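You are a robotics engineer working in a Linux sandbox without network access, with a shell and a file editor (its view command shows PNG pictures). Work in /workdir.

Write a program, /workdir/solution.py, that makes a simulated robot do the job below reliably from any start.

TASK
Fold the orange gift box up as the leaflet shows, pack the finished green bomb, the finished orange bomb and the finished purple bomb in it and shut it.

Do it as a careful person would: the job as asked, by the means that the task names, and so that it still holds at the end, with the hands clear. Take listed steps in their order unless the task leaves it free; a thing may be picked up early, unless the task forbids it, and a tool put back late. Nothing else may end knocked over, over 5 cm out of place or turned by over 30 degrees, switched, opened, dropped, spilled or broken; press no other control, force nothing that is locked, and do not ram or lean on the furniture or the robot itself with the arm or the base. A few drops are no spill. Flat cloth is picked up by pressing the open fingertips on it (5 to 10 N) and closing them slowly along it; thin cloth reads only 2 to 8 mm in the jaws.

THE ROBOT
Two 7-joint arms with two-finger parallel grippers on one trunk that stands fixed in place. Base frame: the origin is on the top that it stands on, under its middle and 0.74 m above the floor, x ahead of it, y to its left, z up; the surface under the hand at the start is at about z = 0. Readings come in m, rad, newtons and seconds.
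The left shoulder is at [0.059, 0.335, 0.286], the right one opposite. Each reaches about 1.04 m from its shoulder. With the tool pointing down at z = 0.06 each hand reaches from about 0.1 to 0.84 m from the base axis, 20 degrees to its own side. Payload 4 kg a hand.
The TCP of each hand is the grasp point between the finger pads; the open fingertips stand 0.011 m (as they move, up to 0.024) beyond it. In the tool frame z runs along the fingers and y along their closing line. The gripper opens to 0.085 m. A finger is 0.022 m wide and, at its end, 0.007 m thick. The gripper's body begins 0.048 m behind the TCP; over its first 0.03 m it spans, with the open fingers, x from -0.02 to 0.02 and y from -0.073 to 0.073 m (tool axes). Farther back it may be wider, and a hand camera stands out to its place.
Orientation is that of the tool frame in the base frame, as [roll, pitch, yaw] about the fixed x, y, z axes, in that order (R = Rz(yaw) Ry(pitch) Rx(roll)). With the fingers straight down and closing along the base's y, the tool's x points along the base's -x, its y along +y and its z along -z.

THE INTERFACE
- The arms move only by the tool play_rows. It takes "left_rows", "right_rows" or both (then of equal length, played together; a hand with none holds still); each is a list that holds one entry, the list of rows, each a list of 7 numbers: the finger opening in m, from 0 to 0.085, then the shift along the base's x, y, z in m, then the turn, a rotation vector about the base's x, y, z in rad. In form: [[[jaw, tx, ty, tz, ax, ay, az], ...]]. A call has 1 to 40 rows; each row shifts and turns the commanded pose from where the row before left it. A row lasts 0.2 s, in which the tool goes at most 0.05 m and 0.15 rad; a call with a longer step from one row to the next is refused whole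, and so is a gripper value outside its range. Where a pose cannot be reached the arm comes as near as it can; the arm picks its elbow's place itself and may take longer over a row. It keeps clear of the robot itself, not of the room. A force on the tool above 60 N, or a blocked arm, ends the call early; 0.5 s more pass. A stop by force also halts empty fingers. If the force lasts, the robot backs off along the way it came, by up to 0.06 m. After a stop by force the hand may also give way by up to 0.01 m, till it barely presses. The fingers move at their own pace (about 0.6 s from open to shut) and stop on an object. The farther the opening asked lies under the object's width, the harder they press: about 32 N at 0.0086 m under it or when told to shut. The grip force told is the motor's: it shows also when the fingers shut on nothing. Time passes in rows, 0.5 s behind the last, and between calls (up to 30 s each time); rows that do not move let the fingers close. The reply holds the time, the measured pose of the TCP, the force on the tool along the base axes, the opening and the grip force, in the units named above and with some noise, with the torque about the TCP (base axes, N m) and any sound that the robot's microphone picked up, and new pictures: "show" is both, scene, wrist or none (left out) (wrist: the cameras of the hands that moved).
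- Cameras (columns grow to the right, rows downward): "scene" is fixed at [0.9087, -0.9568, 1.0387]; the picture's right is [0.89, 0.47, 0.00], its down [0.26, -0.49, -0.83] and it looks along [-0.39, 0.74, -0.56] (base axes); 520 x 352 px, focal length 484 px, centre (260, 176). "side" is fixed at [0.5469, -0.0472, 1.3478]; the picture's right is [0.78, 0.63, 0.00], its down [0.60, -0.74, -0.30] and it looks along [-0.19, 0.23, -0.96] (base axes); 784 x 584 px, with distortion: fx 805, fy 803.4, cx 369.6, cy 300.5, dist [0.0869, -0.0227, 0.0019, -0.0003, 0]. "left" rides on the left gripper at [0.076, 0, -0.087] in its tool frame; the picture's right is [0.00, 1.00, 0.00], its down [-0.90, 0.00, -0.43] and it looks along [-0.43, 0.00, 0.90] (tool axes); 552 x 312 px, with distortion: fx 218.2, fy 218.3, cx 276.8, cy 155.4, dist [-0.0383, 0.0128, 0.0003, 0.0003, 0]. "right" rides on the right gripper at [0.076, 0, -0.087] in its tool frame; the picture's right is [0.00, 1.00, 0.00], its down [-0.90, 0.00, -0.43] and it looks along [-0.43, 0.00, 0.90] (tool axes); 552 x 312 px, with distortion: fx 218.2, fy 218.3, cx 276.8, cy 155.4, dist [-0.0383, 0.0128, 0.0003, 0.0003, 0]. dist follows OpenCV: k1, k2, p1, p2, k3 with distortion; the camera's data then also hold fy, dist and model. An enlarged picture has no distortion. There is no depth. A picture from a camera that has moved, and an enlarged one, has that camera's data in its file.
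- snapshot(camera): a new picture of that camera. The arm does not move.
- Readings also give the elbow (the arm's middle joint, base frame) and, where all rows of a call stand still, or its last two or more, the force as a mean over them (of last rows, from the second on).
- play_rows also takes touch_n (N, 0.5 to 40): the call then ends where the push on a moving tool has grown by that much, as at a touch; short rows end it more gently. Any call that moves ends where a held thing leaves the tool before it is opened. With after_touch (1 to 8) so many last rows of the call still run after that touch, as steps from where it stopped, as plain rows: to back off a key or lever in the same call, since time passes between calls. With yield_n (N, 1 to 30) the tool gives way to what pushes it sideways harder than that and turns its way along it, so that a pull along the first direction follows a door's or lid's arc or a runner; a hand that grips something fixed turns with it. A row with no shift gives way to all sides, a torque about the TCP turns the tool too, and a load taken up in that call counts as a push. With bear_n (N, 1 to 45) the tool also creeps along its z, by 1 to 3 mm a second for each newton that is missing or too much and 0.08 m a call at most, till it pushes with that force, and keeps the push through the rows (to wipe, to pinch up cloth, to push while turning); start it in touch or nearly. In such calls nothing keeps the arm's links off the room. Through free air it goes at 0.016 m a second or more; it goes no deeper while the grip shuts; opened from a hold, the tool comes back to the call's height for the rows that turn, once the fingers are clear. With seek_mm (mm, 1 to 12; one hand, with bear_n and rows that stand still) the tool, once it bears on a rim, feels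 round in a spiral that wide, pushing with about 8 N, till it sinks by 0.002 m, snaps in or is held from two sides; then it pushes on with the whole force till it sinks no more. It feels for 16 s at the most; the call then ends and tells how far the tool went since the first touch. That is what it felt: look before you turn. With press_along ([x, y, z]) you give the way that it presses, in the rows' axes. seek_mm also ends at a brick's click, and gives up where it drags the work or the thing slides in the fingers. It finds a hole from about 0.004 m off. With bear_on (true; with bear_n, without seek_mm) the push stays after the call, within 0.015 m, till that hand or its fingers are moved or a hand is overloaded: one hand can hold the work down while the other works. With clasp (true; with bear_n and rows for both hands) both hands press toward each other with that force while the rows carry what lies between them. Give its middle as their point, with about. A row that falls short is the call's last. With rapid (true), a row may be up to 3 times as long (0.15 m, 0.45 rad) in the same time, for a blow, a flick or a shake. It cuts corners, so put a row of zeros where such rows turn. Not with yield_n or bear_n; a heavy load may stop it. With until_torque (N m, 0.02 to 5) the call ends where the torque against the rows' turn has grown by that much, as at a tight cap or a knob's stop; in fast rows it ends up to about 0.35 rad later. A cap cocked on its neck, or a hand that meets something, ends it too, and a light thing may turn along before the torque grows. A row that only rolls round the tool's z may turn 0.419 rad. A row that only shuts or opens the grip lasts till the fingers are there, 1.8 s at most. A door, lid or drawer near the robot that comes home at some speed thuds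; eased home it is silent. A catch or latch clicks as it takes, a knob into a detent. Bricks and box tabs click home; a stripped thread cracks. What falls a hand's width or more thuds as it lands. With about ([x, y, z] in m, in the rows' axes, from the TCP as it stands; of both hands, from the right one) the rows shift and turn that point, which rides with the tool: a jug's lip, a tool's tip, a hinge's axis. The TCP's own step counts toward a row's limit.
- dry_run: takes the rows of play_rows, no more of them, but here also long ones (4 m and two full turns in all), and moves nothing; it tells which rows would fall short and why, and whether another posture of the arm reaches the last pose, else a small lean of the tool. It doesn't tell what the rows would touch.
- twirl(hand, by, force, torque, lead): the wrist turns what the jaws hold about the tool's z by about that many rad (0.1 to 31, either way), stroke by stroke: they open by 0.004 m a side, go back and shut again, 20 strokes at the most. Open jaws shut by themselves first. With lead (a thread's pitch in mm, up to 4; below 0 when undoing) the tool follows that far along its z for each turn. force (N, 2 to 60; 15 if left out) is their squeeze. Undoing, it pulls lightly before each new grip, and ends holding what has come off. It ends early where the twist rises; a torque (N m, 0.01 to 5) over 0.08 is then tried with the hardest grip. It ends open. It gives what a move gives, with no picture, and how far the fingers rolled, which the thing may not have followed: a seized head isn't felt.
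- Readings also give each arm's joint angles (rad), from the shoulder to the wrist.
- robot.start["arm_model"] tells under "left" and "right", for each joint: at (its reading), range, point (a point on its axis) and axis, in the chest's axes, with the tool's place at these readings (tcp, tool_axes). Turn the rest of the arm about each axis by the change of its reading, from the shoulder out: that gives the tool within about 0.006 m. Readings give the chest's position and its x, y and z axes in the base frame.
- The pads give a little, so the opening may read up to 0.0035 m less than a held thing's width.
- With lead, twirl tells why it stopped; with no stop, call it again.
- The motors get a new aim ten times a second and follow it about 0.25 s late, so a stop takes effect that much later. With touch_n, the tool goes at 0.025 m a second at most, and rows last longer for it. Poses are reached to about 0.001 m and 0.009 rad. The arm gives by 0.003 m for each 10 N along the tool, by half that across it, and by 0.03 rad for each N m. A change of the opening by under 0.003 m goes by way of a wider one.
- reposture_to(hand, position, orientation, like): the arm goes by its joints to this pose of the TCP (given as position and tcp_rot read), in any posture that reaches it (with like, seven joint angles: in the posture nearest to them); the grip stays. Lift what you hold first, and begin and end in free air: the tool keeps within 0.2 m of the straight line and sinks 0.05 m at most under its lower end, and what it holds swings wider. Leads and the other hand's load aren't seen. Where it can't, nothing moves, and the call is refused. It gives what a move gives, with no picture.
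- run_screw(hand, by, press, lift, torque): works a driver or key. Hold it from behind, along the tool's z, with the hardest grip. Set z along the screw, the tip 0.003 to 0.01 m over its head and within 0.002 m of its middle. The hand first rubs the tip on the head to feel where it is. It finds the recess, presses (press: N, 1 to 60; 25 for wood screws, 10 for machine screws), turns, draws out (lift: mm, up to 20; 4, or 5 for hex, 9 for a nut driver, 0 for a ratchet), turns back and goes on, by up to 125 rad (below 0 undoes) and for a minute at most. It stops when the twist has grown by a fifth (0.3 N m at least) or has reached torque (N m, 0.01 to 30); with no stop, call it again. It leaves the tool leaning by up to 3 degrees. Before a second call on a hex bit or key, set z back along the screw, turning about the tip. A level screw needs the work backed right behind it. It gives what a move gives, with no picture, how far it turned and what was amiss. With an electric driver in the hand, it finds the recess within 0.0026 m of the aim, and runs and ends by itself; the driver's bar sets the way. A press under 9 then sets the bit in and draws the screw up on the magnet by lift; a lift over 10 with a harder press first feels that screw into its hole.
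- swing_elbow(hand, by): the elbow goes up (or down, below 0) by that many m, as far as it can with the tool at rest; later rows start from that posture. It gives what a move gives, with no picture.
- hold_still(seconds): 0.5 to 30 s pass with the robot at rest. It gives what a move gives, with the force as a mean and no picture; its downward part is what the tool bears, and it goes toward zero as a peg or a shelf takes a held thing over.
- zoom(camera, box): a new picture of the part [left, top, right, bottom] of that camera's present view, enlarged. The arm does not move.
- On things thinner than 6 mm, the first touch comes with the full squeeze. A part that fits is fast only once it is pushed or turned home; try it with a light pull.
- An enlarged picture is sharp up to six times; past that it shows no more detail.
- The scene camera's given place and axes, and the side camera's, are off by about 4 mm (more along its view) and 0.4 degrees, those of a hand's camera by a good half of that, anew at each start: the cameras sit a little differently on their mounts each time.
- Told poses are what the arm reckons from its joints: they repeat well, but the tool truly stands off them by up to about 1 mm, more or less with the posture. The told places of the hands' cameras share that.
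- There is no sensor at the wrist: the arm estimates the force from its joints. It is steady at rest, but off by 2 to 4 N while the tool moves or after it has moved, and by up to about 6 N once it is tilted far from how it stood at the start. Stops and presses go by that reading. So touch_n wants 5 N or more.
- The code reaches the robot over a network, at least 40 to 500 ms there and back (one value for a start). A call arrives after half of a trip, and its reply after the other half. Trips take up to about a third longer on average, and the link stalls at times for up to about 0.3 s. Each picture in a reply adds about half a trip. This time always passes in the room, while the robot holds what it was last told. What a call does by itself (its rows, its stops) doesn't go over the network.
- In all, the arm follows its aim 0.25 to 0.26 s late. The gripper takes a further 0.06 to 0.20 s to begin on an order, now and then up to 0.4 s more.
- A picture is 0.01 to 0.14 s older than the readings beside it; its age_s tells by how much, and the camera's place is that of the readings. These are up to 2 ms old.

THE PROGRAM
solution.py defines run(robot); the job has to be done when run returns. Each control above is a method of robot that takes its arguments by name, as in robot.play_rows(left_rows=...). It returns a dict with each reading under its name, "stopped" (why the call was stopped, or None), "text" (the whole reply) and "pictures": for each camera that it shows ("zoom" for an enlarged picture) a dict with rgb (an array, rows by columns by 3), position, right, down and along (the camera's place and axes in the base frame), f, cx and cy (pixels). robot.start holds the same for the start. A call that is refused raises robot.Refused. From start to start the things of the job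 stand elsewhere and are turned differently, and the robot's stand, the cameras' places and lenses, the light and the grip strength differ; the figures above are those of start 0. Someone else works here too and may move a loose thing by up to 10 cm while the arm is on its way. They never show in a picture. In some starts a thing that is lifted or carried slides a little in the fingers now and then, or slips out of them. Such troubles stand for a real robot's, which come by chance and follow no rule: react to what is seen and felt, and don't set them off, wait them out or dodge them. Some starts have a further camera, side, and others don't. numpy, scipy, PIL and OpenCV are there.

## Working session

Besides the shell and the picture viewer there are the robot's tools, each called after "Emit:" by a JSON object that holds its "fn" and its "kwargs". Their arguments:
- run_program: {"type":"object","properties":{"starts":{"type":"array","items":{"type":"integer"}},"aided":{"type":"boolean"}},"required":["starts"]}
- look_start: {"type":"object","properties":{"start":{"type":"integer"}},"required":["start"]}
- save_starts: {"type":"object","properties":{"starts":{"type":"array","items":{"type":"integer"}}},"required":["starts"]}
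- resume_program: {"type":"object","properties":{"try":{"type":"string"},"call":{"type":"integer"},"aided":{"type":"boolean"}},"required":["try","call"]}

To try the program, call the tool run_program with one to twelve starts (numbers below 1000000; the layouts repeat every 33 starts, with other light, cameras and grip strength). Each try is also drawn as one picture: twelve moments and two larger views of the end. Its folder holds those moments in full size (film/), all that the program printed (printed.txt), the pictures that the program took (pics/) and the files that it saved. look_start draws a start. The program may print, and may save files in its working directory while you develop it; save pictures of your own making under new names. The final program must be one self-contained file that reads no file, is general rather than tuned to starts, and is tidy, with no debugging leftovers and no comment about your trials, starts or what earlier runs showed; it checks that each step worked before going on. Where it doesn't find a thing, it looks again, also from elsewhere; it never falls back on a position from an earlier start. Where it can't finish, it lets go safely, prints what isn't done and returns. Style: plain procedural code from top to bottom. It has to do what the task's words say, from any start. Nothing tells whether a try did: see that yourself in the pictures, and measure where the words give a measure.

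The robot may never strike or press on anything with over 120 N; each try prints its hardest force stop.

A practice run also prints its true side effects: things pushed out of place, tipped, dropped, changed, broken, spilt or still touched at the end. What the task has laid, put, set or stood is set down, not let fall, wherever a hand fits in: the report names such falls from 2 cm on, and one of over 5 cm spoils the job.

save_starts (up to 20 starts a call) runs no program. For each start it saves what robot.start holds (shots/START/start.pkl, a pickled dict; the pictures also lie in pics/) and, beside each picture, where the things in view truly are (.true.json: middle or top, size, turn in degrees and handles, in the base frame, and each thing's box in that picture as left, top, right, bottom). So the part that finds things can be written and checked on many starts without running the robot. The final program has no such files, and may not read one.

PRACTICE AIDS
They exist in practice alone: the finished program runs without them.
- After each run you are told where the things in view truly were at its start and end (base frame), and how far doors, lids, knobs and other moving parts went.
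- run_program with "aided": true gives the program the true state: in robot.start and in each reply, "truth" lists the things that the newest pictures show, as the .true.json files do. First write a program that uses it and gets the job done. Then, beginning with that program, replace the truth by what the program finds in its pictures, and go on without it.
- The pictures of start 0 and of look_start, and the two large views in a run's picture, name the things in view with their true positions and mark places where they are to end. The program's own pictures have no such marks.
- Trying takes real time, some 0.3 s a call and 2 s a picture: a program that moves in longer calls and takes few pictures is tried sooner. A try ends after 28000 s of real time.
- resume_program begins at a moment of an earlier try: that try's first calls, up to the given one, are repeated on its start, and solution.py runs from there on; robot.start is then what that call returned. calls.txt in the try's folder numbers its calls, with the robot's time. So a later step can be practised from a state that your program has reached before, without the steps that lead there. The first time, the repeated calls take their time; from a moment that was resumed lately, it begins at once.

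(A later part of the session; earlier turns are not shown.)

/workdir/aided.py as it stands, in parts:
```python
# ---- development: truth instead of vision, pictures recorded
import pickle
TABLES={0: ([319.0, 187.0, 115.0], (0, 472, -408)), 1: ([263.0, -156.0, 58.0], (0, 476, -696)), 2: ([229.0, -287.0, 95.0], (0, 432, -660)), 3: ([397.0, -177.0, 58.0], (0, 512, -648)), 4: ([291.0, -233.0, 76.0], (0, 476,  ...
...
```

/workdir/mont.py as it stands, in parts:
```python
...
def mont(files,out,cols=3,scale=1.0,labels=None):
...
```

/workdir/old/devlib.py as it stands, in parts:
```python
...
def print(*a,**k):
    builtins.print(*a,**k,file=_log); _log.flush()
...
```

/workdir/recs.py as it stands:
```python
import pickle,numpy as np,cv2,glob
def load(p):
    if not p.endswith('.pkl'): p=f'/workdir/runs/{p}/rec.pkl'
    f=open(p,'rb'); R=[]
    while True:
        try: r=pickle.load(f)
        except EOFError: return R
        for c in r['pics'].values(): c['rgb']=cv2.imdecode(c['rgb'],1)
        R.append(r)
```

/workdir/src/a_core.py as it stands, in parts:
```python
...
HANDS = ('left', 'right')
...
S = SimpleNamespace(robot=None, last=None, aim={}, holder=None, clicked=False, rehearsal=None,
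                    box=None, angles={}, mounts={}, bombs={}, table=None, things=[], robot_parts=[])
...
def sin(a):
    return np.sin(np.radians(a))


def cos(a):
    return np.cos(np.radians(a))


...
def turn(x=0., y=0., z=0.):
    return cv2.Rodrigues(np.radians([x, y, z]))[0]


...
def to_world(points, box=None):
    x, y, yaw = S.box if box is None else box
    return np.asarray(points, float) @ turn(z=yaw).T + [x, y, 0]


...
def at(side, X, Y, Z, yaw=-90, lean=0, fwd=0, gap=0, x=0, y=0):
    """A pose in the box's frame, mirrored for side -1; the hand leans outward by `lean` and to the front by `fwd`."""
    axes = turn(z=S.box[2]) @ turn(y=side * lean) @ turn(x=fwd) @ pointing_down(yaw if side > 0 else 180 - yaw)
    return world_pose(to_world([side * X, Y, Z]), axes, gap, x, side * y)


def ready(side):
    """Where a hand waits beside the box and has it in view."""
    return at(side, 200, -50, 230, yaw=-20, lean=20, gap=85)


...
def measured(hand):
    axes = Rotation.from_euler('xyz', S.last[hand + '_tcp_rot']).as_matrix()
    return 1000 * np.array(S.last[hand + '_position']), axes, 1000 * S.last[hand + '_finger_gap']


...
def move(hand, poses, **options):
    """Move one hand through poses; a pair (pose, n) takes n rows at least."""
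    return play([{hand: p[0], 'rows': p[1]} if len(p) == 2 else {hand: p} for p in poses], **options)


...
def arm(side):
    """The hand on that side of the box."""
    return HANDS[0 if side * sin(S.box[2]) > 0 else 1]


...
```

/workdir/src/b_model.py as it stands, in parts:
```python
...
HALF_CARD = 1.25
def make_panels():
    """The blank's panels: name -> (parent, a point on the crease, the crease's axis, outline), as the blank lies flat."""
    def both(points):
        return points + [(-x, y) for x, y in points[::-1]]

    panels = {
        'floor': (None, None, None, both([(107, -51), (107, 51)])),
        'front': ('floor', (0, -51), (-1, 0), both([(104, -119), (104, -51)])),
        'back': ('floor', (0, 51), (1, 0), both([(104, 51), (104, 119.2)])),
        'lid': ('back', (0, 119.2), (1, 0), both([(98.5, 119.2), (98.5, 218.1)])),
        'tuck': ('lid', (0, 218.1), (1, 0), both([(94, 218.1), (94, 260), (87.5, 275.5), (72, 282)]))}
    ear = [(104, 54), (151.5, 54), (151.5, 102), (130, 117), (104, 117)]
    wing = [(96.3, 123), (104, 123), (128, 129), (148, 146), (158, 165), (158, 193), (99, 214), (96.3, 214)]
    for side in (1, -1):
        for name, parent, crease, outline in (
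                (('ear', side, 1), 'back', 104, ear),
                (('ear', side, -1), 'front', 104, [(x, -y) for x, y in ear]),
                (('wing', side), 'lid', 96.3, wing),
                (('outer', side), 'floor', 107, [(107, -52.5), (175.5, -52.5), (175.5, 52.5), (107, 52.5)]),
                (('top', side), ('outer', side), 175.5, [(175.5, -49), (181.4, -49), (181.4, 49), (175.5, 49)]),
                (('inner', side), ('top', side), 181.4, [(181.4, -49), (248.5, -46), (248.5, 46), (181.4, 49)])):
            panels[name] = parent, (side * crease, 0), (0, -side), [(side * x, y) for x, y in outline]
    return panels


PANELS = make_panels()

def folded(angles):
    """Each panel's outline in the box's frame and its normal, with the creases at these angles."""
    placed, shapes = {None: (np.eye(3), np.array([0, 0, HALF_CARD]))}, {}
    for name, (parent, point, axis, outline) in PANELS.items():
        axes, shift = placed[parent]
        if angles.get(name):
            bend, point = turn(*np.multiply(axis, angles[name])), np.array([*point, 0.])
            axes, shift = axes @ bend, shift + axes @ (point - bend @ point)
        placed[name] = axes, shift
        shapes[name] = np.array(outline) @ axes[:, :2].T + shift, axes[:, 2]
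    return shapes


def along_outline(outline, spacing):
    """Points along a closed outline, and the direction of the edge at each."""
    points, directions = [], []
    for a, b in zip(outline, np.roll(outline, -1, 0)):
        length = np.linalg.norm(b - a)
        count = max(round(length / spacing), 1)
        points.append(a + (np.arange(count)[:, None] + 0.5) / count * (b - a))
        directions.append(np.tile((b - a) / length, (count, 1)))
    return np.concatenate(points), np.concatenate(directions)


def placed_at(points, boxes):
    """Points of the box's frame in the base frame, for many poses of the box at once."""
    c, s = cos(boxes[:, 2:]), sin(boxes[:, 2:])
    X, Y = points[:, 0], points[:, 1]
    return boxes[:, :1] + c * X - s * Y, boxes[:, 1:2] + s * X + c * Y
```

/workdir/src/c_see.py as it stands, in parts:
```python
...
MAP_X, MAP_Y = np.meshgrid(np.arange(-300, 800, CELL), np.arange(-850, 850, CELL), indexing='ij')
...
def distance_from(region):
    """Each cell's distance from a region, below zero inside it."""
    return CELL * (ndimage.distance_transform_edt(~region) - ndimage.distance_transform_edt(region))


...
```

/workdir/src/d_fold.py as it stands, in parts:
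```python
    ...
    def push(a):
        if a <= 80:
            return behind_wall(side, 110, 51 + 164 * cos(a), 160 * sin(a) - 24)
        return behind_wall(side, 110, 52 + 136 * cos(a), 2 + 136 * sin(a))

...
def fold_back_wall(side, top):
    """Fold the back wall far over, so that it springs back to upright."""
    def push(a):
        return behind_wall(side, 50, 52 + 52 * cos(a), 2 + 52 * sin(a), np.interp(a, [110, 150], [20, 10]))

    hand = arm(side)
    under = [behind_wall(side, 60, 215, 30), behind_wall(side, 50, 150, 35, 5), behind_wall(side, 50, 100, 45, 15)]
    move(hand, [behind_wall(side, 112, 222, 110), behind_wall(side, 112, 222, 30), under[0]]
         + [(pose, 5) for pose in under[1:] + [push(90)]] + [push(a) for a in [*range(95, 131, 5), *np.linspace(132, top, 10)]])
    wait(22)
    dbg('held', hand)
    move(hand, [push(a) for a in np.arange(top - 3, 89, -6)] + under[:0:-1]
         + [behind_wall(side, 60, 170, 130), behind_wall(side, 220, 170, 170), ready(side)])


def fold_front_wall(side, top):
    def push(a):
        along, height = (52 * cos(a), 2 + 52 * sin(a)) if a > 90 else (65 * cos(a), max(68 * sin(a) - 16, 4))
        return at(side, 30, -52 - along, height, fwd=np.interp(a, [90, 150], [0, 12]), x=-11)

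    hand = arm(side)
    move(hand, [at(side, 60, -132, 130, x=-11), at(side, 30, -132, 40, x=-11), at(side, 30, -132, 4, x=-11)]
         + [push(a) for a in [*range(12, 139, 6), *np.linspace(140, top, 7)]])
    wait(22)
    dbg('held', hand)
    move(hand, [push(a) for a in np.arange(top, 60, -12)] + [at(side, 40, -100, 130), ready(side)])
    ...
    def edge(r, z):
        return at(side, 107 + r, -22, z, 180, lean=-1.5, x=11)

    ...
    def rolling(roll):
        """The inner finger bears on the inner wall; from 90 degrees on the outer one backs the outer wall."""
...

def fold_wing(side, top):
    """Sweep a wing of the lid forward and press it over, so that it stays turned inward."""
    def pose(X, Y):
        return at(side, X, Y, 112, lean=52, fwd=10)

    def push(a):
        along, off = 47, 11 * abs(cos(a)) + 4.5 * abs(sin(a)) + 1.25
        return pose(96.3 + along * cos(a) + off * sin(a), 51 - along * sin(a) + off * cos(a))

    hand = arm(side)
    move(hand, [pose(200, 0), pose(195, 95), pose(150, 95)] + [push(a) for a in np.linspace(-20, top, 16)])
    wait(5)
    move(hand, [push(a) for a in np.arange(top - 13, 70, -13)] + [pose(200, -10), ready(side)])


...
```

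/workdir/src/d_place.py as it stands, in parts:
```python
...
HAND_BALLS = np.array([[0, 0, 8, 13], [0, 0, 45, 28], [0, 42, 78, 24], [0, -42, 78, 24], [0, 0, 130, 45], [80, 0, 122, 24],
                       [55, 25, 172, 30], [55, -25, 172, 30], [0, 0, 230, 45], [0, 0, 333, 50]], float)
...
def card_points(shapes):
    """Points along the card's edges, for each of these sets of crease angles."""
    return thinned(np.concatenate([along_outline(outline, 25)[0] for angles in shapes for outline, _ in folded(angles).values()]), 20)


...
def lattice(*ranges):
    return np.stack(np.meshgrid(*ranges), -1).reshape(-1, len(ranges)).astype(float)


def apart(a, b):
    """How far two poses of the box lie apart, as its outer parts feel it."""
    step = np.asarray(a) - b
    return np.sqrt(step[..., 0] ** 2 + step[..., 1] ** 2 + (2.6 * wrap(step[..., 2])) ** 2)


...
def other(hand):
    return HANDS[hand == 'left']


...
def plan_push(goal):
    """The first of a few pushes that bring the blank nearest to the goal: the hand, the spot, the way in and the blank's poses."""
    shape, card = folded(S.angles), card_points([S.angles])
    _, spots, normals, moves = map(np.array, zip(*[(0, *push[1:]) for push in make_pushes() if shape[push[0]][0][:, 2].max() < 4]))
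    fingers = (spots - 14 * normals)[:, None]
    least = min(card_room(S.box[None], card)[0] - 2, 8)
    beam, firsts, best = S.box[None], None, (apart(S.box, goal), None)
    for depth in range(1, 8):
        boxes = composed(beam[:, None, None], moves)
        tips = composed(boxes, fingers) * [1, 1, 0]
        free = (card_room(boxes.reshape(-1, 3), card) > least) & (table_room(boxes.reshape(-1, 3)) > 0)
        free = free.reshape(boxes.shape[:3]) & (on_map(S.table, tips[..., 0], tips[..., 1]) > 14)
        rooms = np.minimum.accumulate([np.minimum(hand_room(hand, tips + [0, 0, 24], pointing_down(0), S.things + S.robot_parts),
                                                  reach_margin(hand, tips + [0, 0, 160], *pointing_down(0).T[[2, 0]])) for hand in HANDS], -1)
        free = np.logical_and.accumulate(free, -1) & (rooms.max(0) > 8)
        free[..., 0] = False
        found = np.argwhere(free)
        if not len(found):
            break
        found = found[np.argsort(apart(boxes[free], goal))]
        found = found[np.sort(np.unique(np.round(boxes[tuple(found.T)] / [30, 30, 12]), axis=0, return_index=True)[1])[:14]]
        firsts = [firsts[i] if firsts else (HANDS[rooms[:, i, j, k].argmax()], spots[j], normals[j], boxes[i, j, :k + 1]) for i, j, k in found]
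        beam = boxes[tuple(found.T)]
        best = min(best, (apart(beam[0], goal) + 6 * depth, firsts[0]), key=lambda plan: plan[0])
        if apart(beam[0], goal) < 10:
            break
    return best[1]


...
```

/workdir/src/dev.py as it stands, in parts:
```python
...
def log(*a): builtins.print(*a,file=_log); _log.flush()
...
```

```bash
cd /workdir
python3 - <<'EOF'
p='src/d_fold.py'; s=open(p).read()
a=s.index("    hand = arm(side)\n    move(hand, [at(side, 270, -10, 130)"); b=s.index("def fold_wing")
s=s[:a]+'''    hand = arm(side)
    move(hand, [at(side, 270, -10, 130), at(side, 270, -10, 10)]
         + [at(side, 107 + 137 * cos(a), -10, max(137 * sin(a) - 22, 6), y=13) for a in range(8, 89, 4)])
    dbg('edge', hand)
    for rolls in (range(10, 81, 10), range(90, 121, 10), range(130, 151, 5), range(155, 166, 5), range(170, 181, 5)):
        move(hand, [rolling(a) for a in rolls])
    dbg('rolled', hand)
    S.clicked = False
    for Z in (35, 22, 12):
        move(hand, [at(side, 103, -10, Z, gap=14), (at(side, 104, -10, Z), 6), (at(side, 104, -10, Z, gap=20), 3), at(side, 104, -10, 86, gap=20),
                    (at(side, 102, -10, 82), 3), (at(side, 102, -10, 66), 8)])
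        dbg('pressed', hand)
        move(hand, [(at(side, 102, -10, 86), 2), (at(side, 102, -10, 86, gap=40), 3)])
        if S.clicked:
            break
        move(hand, [at(side, 100, -10, 40, gap=40)])
    move(hand, [at(side, 104, -10, 110, gap=40), at(side, 150, -50, 160, gap=40), ready(side)])


'''+s[b:]
open(p,'w').write(s)

p='src/b_model.py'; s=open(p).read()
s=s.replace("""        'floor': (None, None, None, both([(107, -51), (107, 51)])),""","""        'floor': (None, (0, 51), (-1, 0), both([(107, -51), (107, 51)])),""")
s=s.replace('''as the blank lies flat."""''','''as the blank lies flat.

    The floor's own angle is its tilt off the table, which it has while the creased back wall lies flat."""''')
a=s.index("def folded"); b=s.index("def along_outline")
s=s[:a]+'''def frames(angles):
    """Each panel's axes and shift from the flat blank to the box's frame, with the creases at these angles."""
    placed = {None: (np.eye(3), np.array([0, 0, HALF_CARD]))}
    for name, (parent, point, axis, _) in PANELS.items():
        axes, shift = placed[parent]
        if angles.get(name):
            bend, point = turn(*np.multiply(axis, angles[name])), np.array([*point, 0.])
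            axes, shift = axes @ bend, shift + axes @ (point - bend @ point)
        placed[name] = axes, shift
    return np.array([placed[name][0] for name in PANELS]), np.array([placed[name][1] for name in PANELS])


def folded(angles):
    """Each panel's outline in the box's frame."""
    return {name: np.array(PANELS[name][3]) @ axes[:, :2].T + shift for name, axes, shift in zip(PANELS, *frames(angles))}


def hangs_on(panel, crease):
    return panel is not None and (panel == crease or hangs_on(PANELS[panel][0], crease))


'''+s[b:]
open(p,'w').write(s)
p='src/d_place.py'; s=open(p).read()
s=s.replace("for outline, _ in folded(angles).values()","for outline in folded(angles).values()").replace("shape[push[0]][0][:, 2]","shape[push[0]][:, 2]")
open(p,'w').write(s)
EOF
cat > src/c_track.py <<'EOF'


# ---------------------------------------------------------------- pictures

def project(view, points):
    """Pixel columns, rows and depths of points in the base frame."""
    local = (points - view.place) @ view.axes
    depth = np.maximum(local[..., 2], 15)
    return view.cx + view.f * local[..., 0] / depth, view.cy + view.f * local[..., 1] / depth, depth


def pixel(image, u, v, outside=0):
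    """The image's values at these places."""
    u, v = np.rint(u).astype(int), np.rint(v).astype(int)
    inside = (u >= 0) & (u < image.shape[1]) & (v >= 0) & (v < image.shape[0])
    return np.where(inside, image[v * inside, u * inside], outside)


def aim_camera(view, mount):
    """Correct the camera's told pose by a shift and a turn in its own axes."""
    place, axes = view.told
    view.place, view.axes = place + axes @ mount[:3], axes @ turn(*mount[3:])


def unhidden(view, hand):
    """The pixels that neither hand hides."""
    v, u = np.indices(view.rgb.shape[:2])
    aside = abs(u - view.cx) - 1.9 * measured(hand)[2] / 2
    free = ((v < 180 + 0.6 * np.maximum(aside - 35, 0)) | (aside < -12)) & (v < 286)
    free = (free & (view.rgb.sum(-1) > 0)).astype(np.uint8)
    tcp, axes, gap = measured(other(hand))
    balls = np.concatenate([HAND_BALLS, [[0, side * gap / 2, z, 24] for side in (1, -1) for z in (15, 40)]])
    for u, v, depth, radius in zip(*project(view, tcp + (balls[:, :3] * [1, 1, -1] + [0, 0, 24]) @ axes.T), balls[:, 3]):
        if depth > 60:
            cv2.circle(free, (int(u), int(v)), int(view.f * (radius + 8) / depth), 0, -1)
    return cv2.erode(free, np.ones((3, 3), np.uint8)) > 0


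def table_colour(view):
    """The colour of the bare table in this picture."""
    on_table = (S.table > 15) & (np.hypot(MAP_X - 250, MAP_Y) < 600)
    u, v, _ = project(view, np.stack([MAP_X, MAP_Y, 0 * MAP_X], -1)[on_table][::3])
    seen = pixel(view.free, u, v, False)
    colours = view.rgb[np.rint(v[seen]).astype(int), np.rint(u[seen]).astype(int)]
    colours = colours[colours[:, 2] >= np.median(colours[:, 2])]
    return np.median(colours, 0)


def take_view(hand):
    """A new picture of a hand's camera, without distortion, its colours measured against the table's."""
    shot = S.robot.snapshot(camera=hand)['pictures'][hand]
    dbg_shot(hand, shot)
    lens = np.array([[shot['f'], 0, shot['cx']], [0, shot.get('fy', shot['f']), shot['cy']], [0, 0, 1]])
    even = np.array([[shot['f'], 0, shot['cx']], [0, shot['f'], shot['cy']], [0, 0, 1]])
    view = SimpleNamespace(hand=hand, f=shot['f'], cx=shot['cx'], cy=shot['cy'],
                           told=(1000 * np.array(shot['position']), np.array([shot['right'], shot['down'], shot['along']]).T),
                           rgb=cv2.undistort(np.float32(shot['rgb']), lens, np.array(shot.get('dist', np.zeros(5))), None, even))
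    aim_camera(view, S.mounts[hand])
    view.free = unhidden(view, hand)
    view.colour = cv2.GaussianBlur(view.rgb / table_colour(view).astype(np.float32), (0, 0), 0.6) + 0.01
    red, green, blue = np.moveaxis(view.colour, -1, 0)
    view.chroma = (red - blue) / (red + blue + 0.1)
    card = (green < 0.68 * red) & (blue < 0.47 * red) & (red > 0.3)
    clear = ((green > 0.74 * red) | (blue > 0.6 * red)) & (red > 0.35)
    view.card = (card.astype(np.float32) - clear) * view.free
    shade = np.log(red)
    view.slopes = [cv2.Sobel(shade, cv2.CV_32F, *order) / 8 * view.free for order in ((1, 0), (0, 1))]
    return view


# ---------------------------------------------------------------- following the box

NAMES = list(PANELS)
MOVED_BY = np.array([[hangs_on(panel, crease) for crease in NAMES] for panel in NAMES])


def make_rims():
    """Points along the panels' outlines (panel, place, direction, way out), and each panel's sides as half planes."""
    rims, sides = [], []
    for index, name in enumerate(NAMES):
        outline = np.array([[x, y, 0.] for x, y in PANELS[name][3]])
        points, directions = along_outline(outline, 9)
        outward = np.cross(directions, [0, 0, 1])
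        outward *= np.sign(((points - outline.mean(0)) * outward).sum(1))[:, None]
        rims.append(np.c_[np.full(len(points), index), points, directions, outward])
        sides.append(np.resize(np.unique(np.c_[outward[:, :2], (points * outward).sum(1)].round(3), axis=0), (8, 3)))
    rims = np.concatenate(rims)
    return rims[:, 0].astype(int), rims[:, 1:4], rims[:, 4:7], rims[:, 7:], np.array(sides)


RIM_PANEL, RIM_POINT, RIM_ALONG, RIM_OUT, PANEL_SIDES = make_rims()


def posed(box, angles):
    """The panels' axes and shifts in the base frame."""
    axes, shifts = frames(angles)
    return turn(z=box[2]) @ axes, to_world(shifts, box)


def first_hit(view, pose, points):
    """How far behind each point its ray from the camera first meets the card."""
    axes, shifts = pose
    start = np.einsum('kj,kji->ki', view.place - shifts, axes)[:, None]
    rays = (points - view.place) @ axes
    share = -start[..., 2] / (rays[..., 2] + 1e-9)
    spots = start[..., :2] + share[..., None] * rays[..., :2]
    met = (spots @ PANEL_SIDES[..., :2].transpose(0, 2, 1) < PANEL_SIDES[:, None, :, 2] + 0.5).all(-1) & (share > 0)
    return (np.where(met, share, np.inf).min(0) - 1) * np.linalg.norm(points - view.place, axis=1)


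def rims_seen(view, pose, which=slice(None)):
    """The rim points' places, their ways out across the line of sight, and how far behind them the next card is."""
    axes, shifts = pose[0][RIM_PANEL[which]], pose[1][RIM_PANEL[which]]
    points, along, outward = (np.einsum('nij,nj->ni', axes, part[which]) for part in (RIM_POINT, RIM_ALONG, RIM_OUT))
    across = np.cross(points + shifts - view.place, along)
    across *= np.sign((across * outward).sum(1, keepdims=True)) / (np.linalg.norm(across, axis=1, keepdims=True) + 1e-9)
    points += shifts + HALF_CARD * axes[..., 2] * np.sign((across * axes[..., 2]).sum(1, keepdims=True))
    return points, across, np.minimum(first_hit(view, pose, points + 1.5 * across), first_hit(view, pose, points + 6 * across))


def across_picture(view, points, across):
    """Where points lie in the picture, the direction of `across` there, and the pixels that a millimetre along it makes."""
    u, v, _ = project(view, points)
    normal = (across @ view.axes)[:, :2]
    length = np.linalg.norm(normal, axis=1)
    return u, v, normal / length[:, None], view.f / ((points - view.place) @ view.axes[:, 2] * length)


def measure_outline(view, pose, reach):
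    """For the model's outline in the picture: the rim points, their places, ways out, pixels a mm and distances to the card's edge."""
    points, across, behind = rims_seen(view, pose)
    u, v, normal, scale = across_picture(view, points, across)
    offsets = np.arange(-reach - 3, reach + 3.1, 0.5)
    us, vs = np.float32(u[:, None] + offsets * normal[:, :1]), np.float32(v[:, None] + offsets * normal[:, 1:])
    chroma = cv2.remap(view.chroma, us, vs, cv2.INTER_LINEAR)
    card, free = pixel(view.card, us, vs), pixel(view.free, us, vs, False)
    drop = chroma[:, 4:-8] - chroma[:, 8:-4]
    edges = (card[:, :-12] > 0) & (card[:, 12:] < 0) & free[:, 6:-6]
    best = np.clip((drop * edges / (1 + (offsets[6:-6] / reach) ** 2)).argmax(1), 1, drop.shape[1] - 2)
    before, peak, after = (drop[np.arange(len(best)), best + step] for step in (-1, 0, 1))
    distance = offsets[6 + best] + 0.5 * np.clip((before - after) / np.minimum(2 * (before - 2 * peak + after), -1e-6), -1, 1)
    expected = np.isinf(behind) & (scale > 0) & free[:, len(offsets) // 2]
    found = expected & edges[np.arange(len(best)), best] & (peak > 0.08)
    return np.flatnonzero(found), points[found], across[found], scale[found], distance[found], expected.sum()


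def refine(views, box, angles, play_of, mount_play=(0.5, 0.05)):
    """Fit the box's pose, the creases (each within its play) and the cameras' mounts to the card's outline in the views.

    Returns these and the share of the outline that was met."""
    start = np.array([*box, *(angles.get(name, 0) for name in NAMES), *S.mounts['left'], *S.mounts['right']], float)
    stiffness = 1 / np.array([50, 50, 20, *(play_of[name] for name in NAMES), *np.tile(np.repeat(mount_play, 3), 2)]) ** 2
    state, mount_at = start.copy(), {'left': slice(-12, -6), 'right': slice(-6, None)}
    hinges, hinge_axes = (np.array([[*PANELS[name][part], 0.] for name in NAMES]) for part in (1, 2))
    for reach in (12, 12, 8, 8, 5, 5, 3, 3, 3):
        pose = posed(state[:3], dict(zip(NAMES, state[3:])))
        hinge, hinge_axis = np.einsum('kij,kj->ki', pose[0], hinges) + pose[1], np.einsum('kij,kj->ki', pose[0], hinge_axes)
        normal, pull, met, total = np.diag(stiffness), stiffness * (start - state), 0, 0
        for view in views:
            aim_camera(view, state[mount_at[view.hand]])
            rim, points, across, scale, distance, expected = measure_outline(view, pose, reach)
            slope = np.zeros((len(rim), len(state)))
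            slope[:, :2] = across[:, :2]
            slope[:, 2] = np.radians(np.cross(points - [*state[:2], 0], across)[:, 2])
            slope[:, 3:-12] = np.radians((np.cross(points[:, None] - hinge, across[:, None]) * hinge_axis).sum(-1)) * MOVED_BY[RIM_PANEL[rim]]
            slope[:, mount_at[view.hand]] = -np.c_[across @ view.axes, np.radians(np.cross(points - view.place, across) @ view.axes)]
            slope *= scale[:, None]
            weight = 1 / (1 + (3.5 * distance / reach) ** 2)
            normal += (slope.T * weight) @ slope
            pull += (slope.T * weight) @ distance
            met, total = met + (abs(distance) < 1.5).sum(), total + expected
        state += np.linalg.solve(normal, pull)
    return state[:3], dict(zip(NAMES, state[3:])), {hand: state[mount_at[hand]] for hand in HANDS}, met / max(total, 1)


def card_mask(view, pose):
    mask = np.zeros(view.card.shape, np.uint8)
    for name, axes, shift in zip(NAMES, *pose):
        u, v, _ = project(view, np.array(PANELS[name][3]) @ axes[:, :2].T + shift)
        cv2.fillConvexPoly(mask, np.int32(np.c_[u, v] * 8), 1, shift=3)
    return mask


def likeness(views, box, angles, inner=()):
    """How well a shape covers the card in the views, and how well the edges of its `inner` panels show against card behind them."""
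    pose, total = posed(box, angles), 0
    rims = np.flatnonzero(np.isin(RIM_PANEL, [NAMES.index(name) for name in inner]))
    for view in views:
        total += cv2.sumElems(view.card * card_mask(view, pose))[0]
        if inner:
            points, across, behind = rims_seen(view, pose, rims)
            u, v, normal, scale = across_picture(view, points, across)
            steep = np.max([abs(sum(pixel(slope, u + off * normal[:, 0], v + off * normal[:, 1]) * part for slope, part in zip(view.slopes, normal.T)))
                            for off in (-1, 0, 1)], 0)
            shown = (behind > 8) & pixel(view.free, u, v, False)
            total += 25 * (np.minimum(steep / 0.06, 1) - 0.45)[shown].sum()
    return total


def seek_box(views, box, angles, reach, swing, unsure=()):
    """The pose near `box` in which the panels that do not hang on an unsure crease lie best on card."""
    points = np.concatenate([0.93 * along_outline(outline, 32)[0] + 0.07 * outline.mean(0) for name, outline in folded(angles).items()
                             if not any(hangs_on(name, crease) for crease in unsure if crease != 'floor')])
    start = np.array(box, float)
    for reach, step, swing, swing_step in ((reach, 10 + reach / 40, swing, 5 + swing / 60), (12, 3, 6, 1.5)):
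        shifts, best = np.arange(-reach, reach + 1, step), []
        for yaw in np.arange(-swing, swing + 1, swing_step):
            boxes = box + lattice(shifts, shifts, [yaw])
            spots = np.stack(np.broadcast_arrays(*placed_at(points, boxes), points[:, 2]), -1)
            cover = sum(pixel(view.card, *project(view, spots)[:2]).mean(-1) for view in views) / len(views) - apart(boxes, start) / (6 * max(reach, 300))
            best.append((cover.max(), *boxes[cover.argmax()]))
        box = np.array(max(best)[1:])
    return box


def seek_creases(views, box, angles, hoped):
    """The angles of the creases in `hoped` that suit the views best, searched from where they were and from where they should be."""
    inner = [name for name in hoped if name[0] in ('ear', 'wing', 'inner') or name == 'tuck']
    turns = [{name: 1} for name in hoped if name != 'floor']
    turns += [{name: 1, child: way} for name in hoped for child in hoped if PANELS[child][0] == name for way in [1 if name == 'floor' else -1]]

    def climbed(angles):
        for steps in (np.arange(-120, 121, 6), np.arange(-18, 19, 3), np.arange(-4, 5)):
            for ways in turns:
                tries = [{**angles, **{name: angles[name] + way * step for name, way in ways.items()}} for step in sorted(steps, key=abs)]
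                angles = max((shape for shape in tries if all(RANGES[name][0] <= shape[name] <= RANGES[name][1] for name in ways) or shape == angles),
                             key=lambda shape: likeness(views, box, shape, inner if len(ways) == 1 and [*ways][0] in inner else ()))
        return angles

    return max(climbed({**angles, **hoped}), climbed(angles), key=lambda shape: likeness(views, box, shape, inner))


RANGES = {name: (-60, 125) if name[0] in ('ear', 'wing') or name in ('lid', 'tuck') else (0, 45 if name == 'floor' else 112) for name in NAMES}


def follow(views, hoped={}, reach=130):
    """Find the box's pose and its creases anew; `hoped` tells which creases were worked on and to what angles. Returns the share of the outline met."""
    box, angles = S.box, {name: S.angles.get(name, 0) for name in NAMES}
    play_of = {name: 15 if name in hoped else 0.01 if name == 'floor' else 2.5 for name in NAMES}
    fits = []
    for moved in (False, True):
        if moved:
            box = seek_box(views, S.box, angles, reach, 60, hoped)
        shape = seek_creases(views, box, angles, hoped) if hoped else angles
        fit = refine(views, box, shape, play_of)
        if hoped:
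            fit = refine(views, fit[0], seek_creases(views, fit[0], {**angles, **{name: fit[1][name] for name in hoped}}, hoped), play_of)
        fits.append(fit)
        if fit[3] > 0.7:
            break
    S.box, S.angles, _, met = max(fits, key=lambda fit: fit[3])
    return met
EOF
cat > vt.py <<'EOF'
"""offline vision test: vt.py RUN [indices to draw]"""
import sys,glob,time,os
from recs import *; from mont import mont
src=''.join(open(f).read() for f in sorted(glob.glob('/workdir/src/[a-y]_*.py')))
exec(src)
np.set_printoptions(precision=1,suppress=True,linewidth=200)
def dbg_shot(*a): pass
def dbg(*a): pass
exec([l for l in open('aided.py') if l.startswith('TABLES')][0])
class Fake:
    def snapshot(self,camera): return {'pictures':{camera:self.r['pics'][camera]}}
def set_rec(r):
    S.robot=Fake(); S.robot.r=r; S.last={}
    for h,(p,ax,g) in r['hands'].items():
        S.last.update({h+'_position':p/1000,h+'_tcp_rot':Rotation.from_matrix(ax).as_euler('xyz'),h+'_finger_gap':g/1000})
def views_of(r):
    set_rec(r); return [take_view(h) for h in r['pics']]
def true_table(box):
    n=min(TABLES,key=lambda n:apart(TABLES[n][0],box)); X,Y=MAP_X,MAP_Y
    a,e,v0=TABLES[n][1]; u,v=e-400,v0+550; cx,cy=u*cos(a)-v*sin(a),u*sin(a)+v*cos(a)
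    return -distance_from((abs((X-cx)*cos(a)+(Y-cy)*sin(a))<400)&(abs(-(X-cx)*sin(a)+(Y-cy)*cos(a))<550))
def fine_box(t):
    """true pose from the panels' centres of the flat blank"""
    return t['box']
def draw(view,box,angles,cls=False):
    im=np.uint8(np.clip(view.rgb[...,::-1],0,255)).copy()
    if cls: im=np.uint8(np.dstack([view.card<0,0*view.card+0.3*view.free,view.card>0])*200)
    im=cv2.resize(im,None,fx=1.5,fy=1.5,interpolation=cv2.INTER_CUBIC)
    p,ac,be=rims_seen(view,posed(box,angles)); u,v,_=project(view,p)
    for a,b,c in zip(u,v,be):
        if c>8: cv2.circle(im,(int((a+.5)*1.5),int((b+.5)*1.5)),1,(0,255,0) if np.isinf(c) else (255,255,0),-1)
    return im
def short(n): return n[:2].upper() if isinstance(n,str) else n[0][0].upper()+''.join('+' if k>0 else '-' for k in n[1:])
def calibrate_rec(R):
    S.mounts={h:np.zeros(6) for h in HANDS}; S.table=true_table(R[0]['truth']['box']); S.angles={}
    V=[v for r in R[:4] for v in views_of(r)]
    t=time.time(); box=seek_box(V[:2],np.array([300.,0,0]),{},400,180)
    rigid={n:.01 for n in NAMES}
    box,_,_,m0=refine(V[:2],box,{},rigid,(2.5,.25))
    S.box,_,S.mounts,m=refine(V,box,{},rigid,(2.5,.25))
    return V,m
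if __name__=='__main__':
    for run in sys.argv[1:]:
        R=load(run); t=time.time(); V,m=calibrate_rec(R); tb=R[0]['truth']['box']
        print(run,'err',(S.box-tb),'met %.2f'%m,*[np.r_[x[:3],10*x[3:]] for x in S.mounts.values()],'%.1fs'%(time.time()-t))
    mont([draw(V[i],S.box,{},c) for i in (0,5) for c in (0,1)],'v/a.png',2,1,['']*4)
EOF
python3 vt.py 049_start7 049_start16 050_start0 050_start6 050_start10 057_start{47,58,51,63,59,55,46,54}
```

```text
049_start7 err [-0.8 -1.5 -0.3] met 0.94 [ 1.9 -0.2 -4.8  0.7 -0.6  2.6] [ 2.3 -0.1 -3.   0.4 -0.8  1.1] 1.3s
049_start16 err [0.6 0.5 0.4] met 0.85 [-1.6  0.7  0.   0.   0.9 -2.9] [ 1.1  2.3 -5.1 -1.6  1.8 -1.6] 1.4s
050_start0 err [-0.8 -0.   0.4] met 0.92 [ 0.4 -0.9 -1.5 -0.4  1.4 -1.4] [ 0.6  1.8 -3.9 -1.4 -1.  -1.7] 1.4s
050_start6 err [ 0.7 -0.2 -0.2] met 0.93 [-2.7 -0.4 -2.8  0.1  1.8  3.9] [-1.5 -1.8  1.1 -0.5  1.9 -0.2] 1.5s
050_start10 err [ -29.8  -60.2 -112.6] met 0.12 [-1.6  1.1 -2.7 -1.   1.2  1.4] [ 1.  -0.2  1.9  0.8  1.1  1.4] 1.3s
057_start47 err [-0.5 -0.6 -0.3] met 0.85 [-1.   2.1 -8.4 -1.   2.  -1. ] [-3.5  0.1 -3.5 -1.1  1.3  0.1] 1.3s
057_start58 err [-2.1 -1.3  0.2] met 0.90 [-2.8  1.9 -0.2  1.2 -0.3 -0.6] [-1.   0.3  0.1 -0.4  2.9 -5. ] 1.2s
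057_start51 err [133.4 -31.6 131.3] met 0.10 [ 3.5 -1.9  2.2  1.   0.8  0.4] [-2.2  1.5  3.5 -0.1  1.6 -1.6] 1.2s
057_start63 err [117.6 -20.7 123.6] met 0.08 [ 1.7 -2.7  5.  -0.2  0.6  0.1] [-1.9 -2.6  1.1  3.3  2.4 -0.8] 1.2s
057_start59 err [ 19.3 -84.6  99.1] met 0.12 [-0.   0.2  3.4 -0.9 -0.7 -0.9] [-2.4  0.5  6.3 -1.8  0.3  0.4] 1.4s
057_start55 err [ 0.7 -0.5  0.5] met 0.71 [-2.4 -0.5  2.3  0.5 -2.1 -0.9] [ 2.7  0.2 -2.8 -0.4  1.   0.5] 1.3s
057_start46 err [-59.  -59.9 -98.2] met 0.13 [ 1.3 -1.9  2.7  0.2  1.5 -0.6] [-1.9 -0.9  5.6  1.8  2.   0.4] 1.2s
057_start54 err [ -60.7  -48.4 -115.5] met 0.08 [-1.6  1.5 -1.5 -2.1  0.6  0.3] [ 1.9  3.5 -1.3 -1.8  2.4  1. ] 1.1s
```

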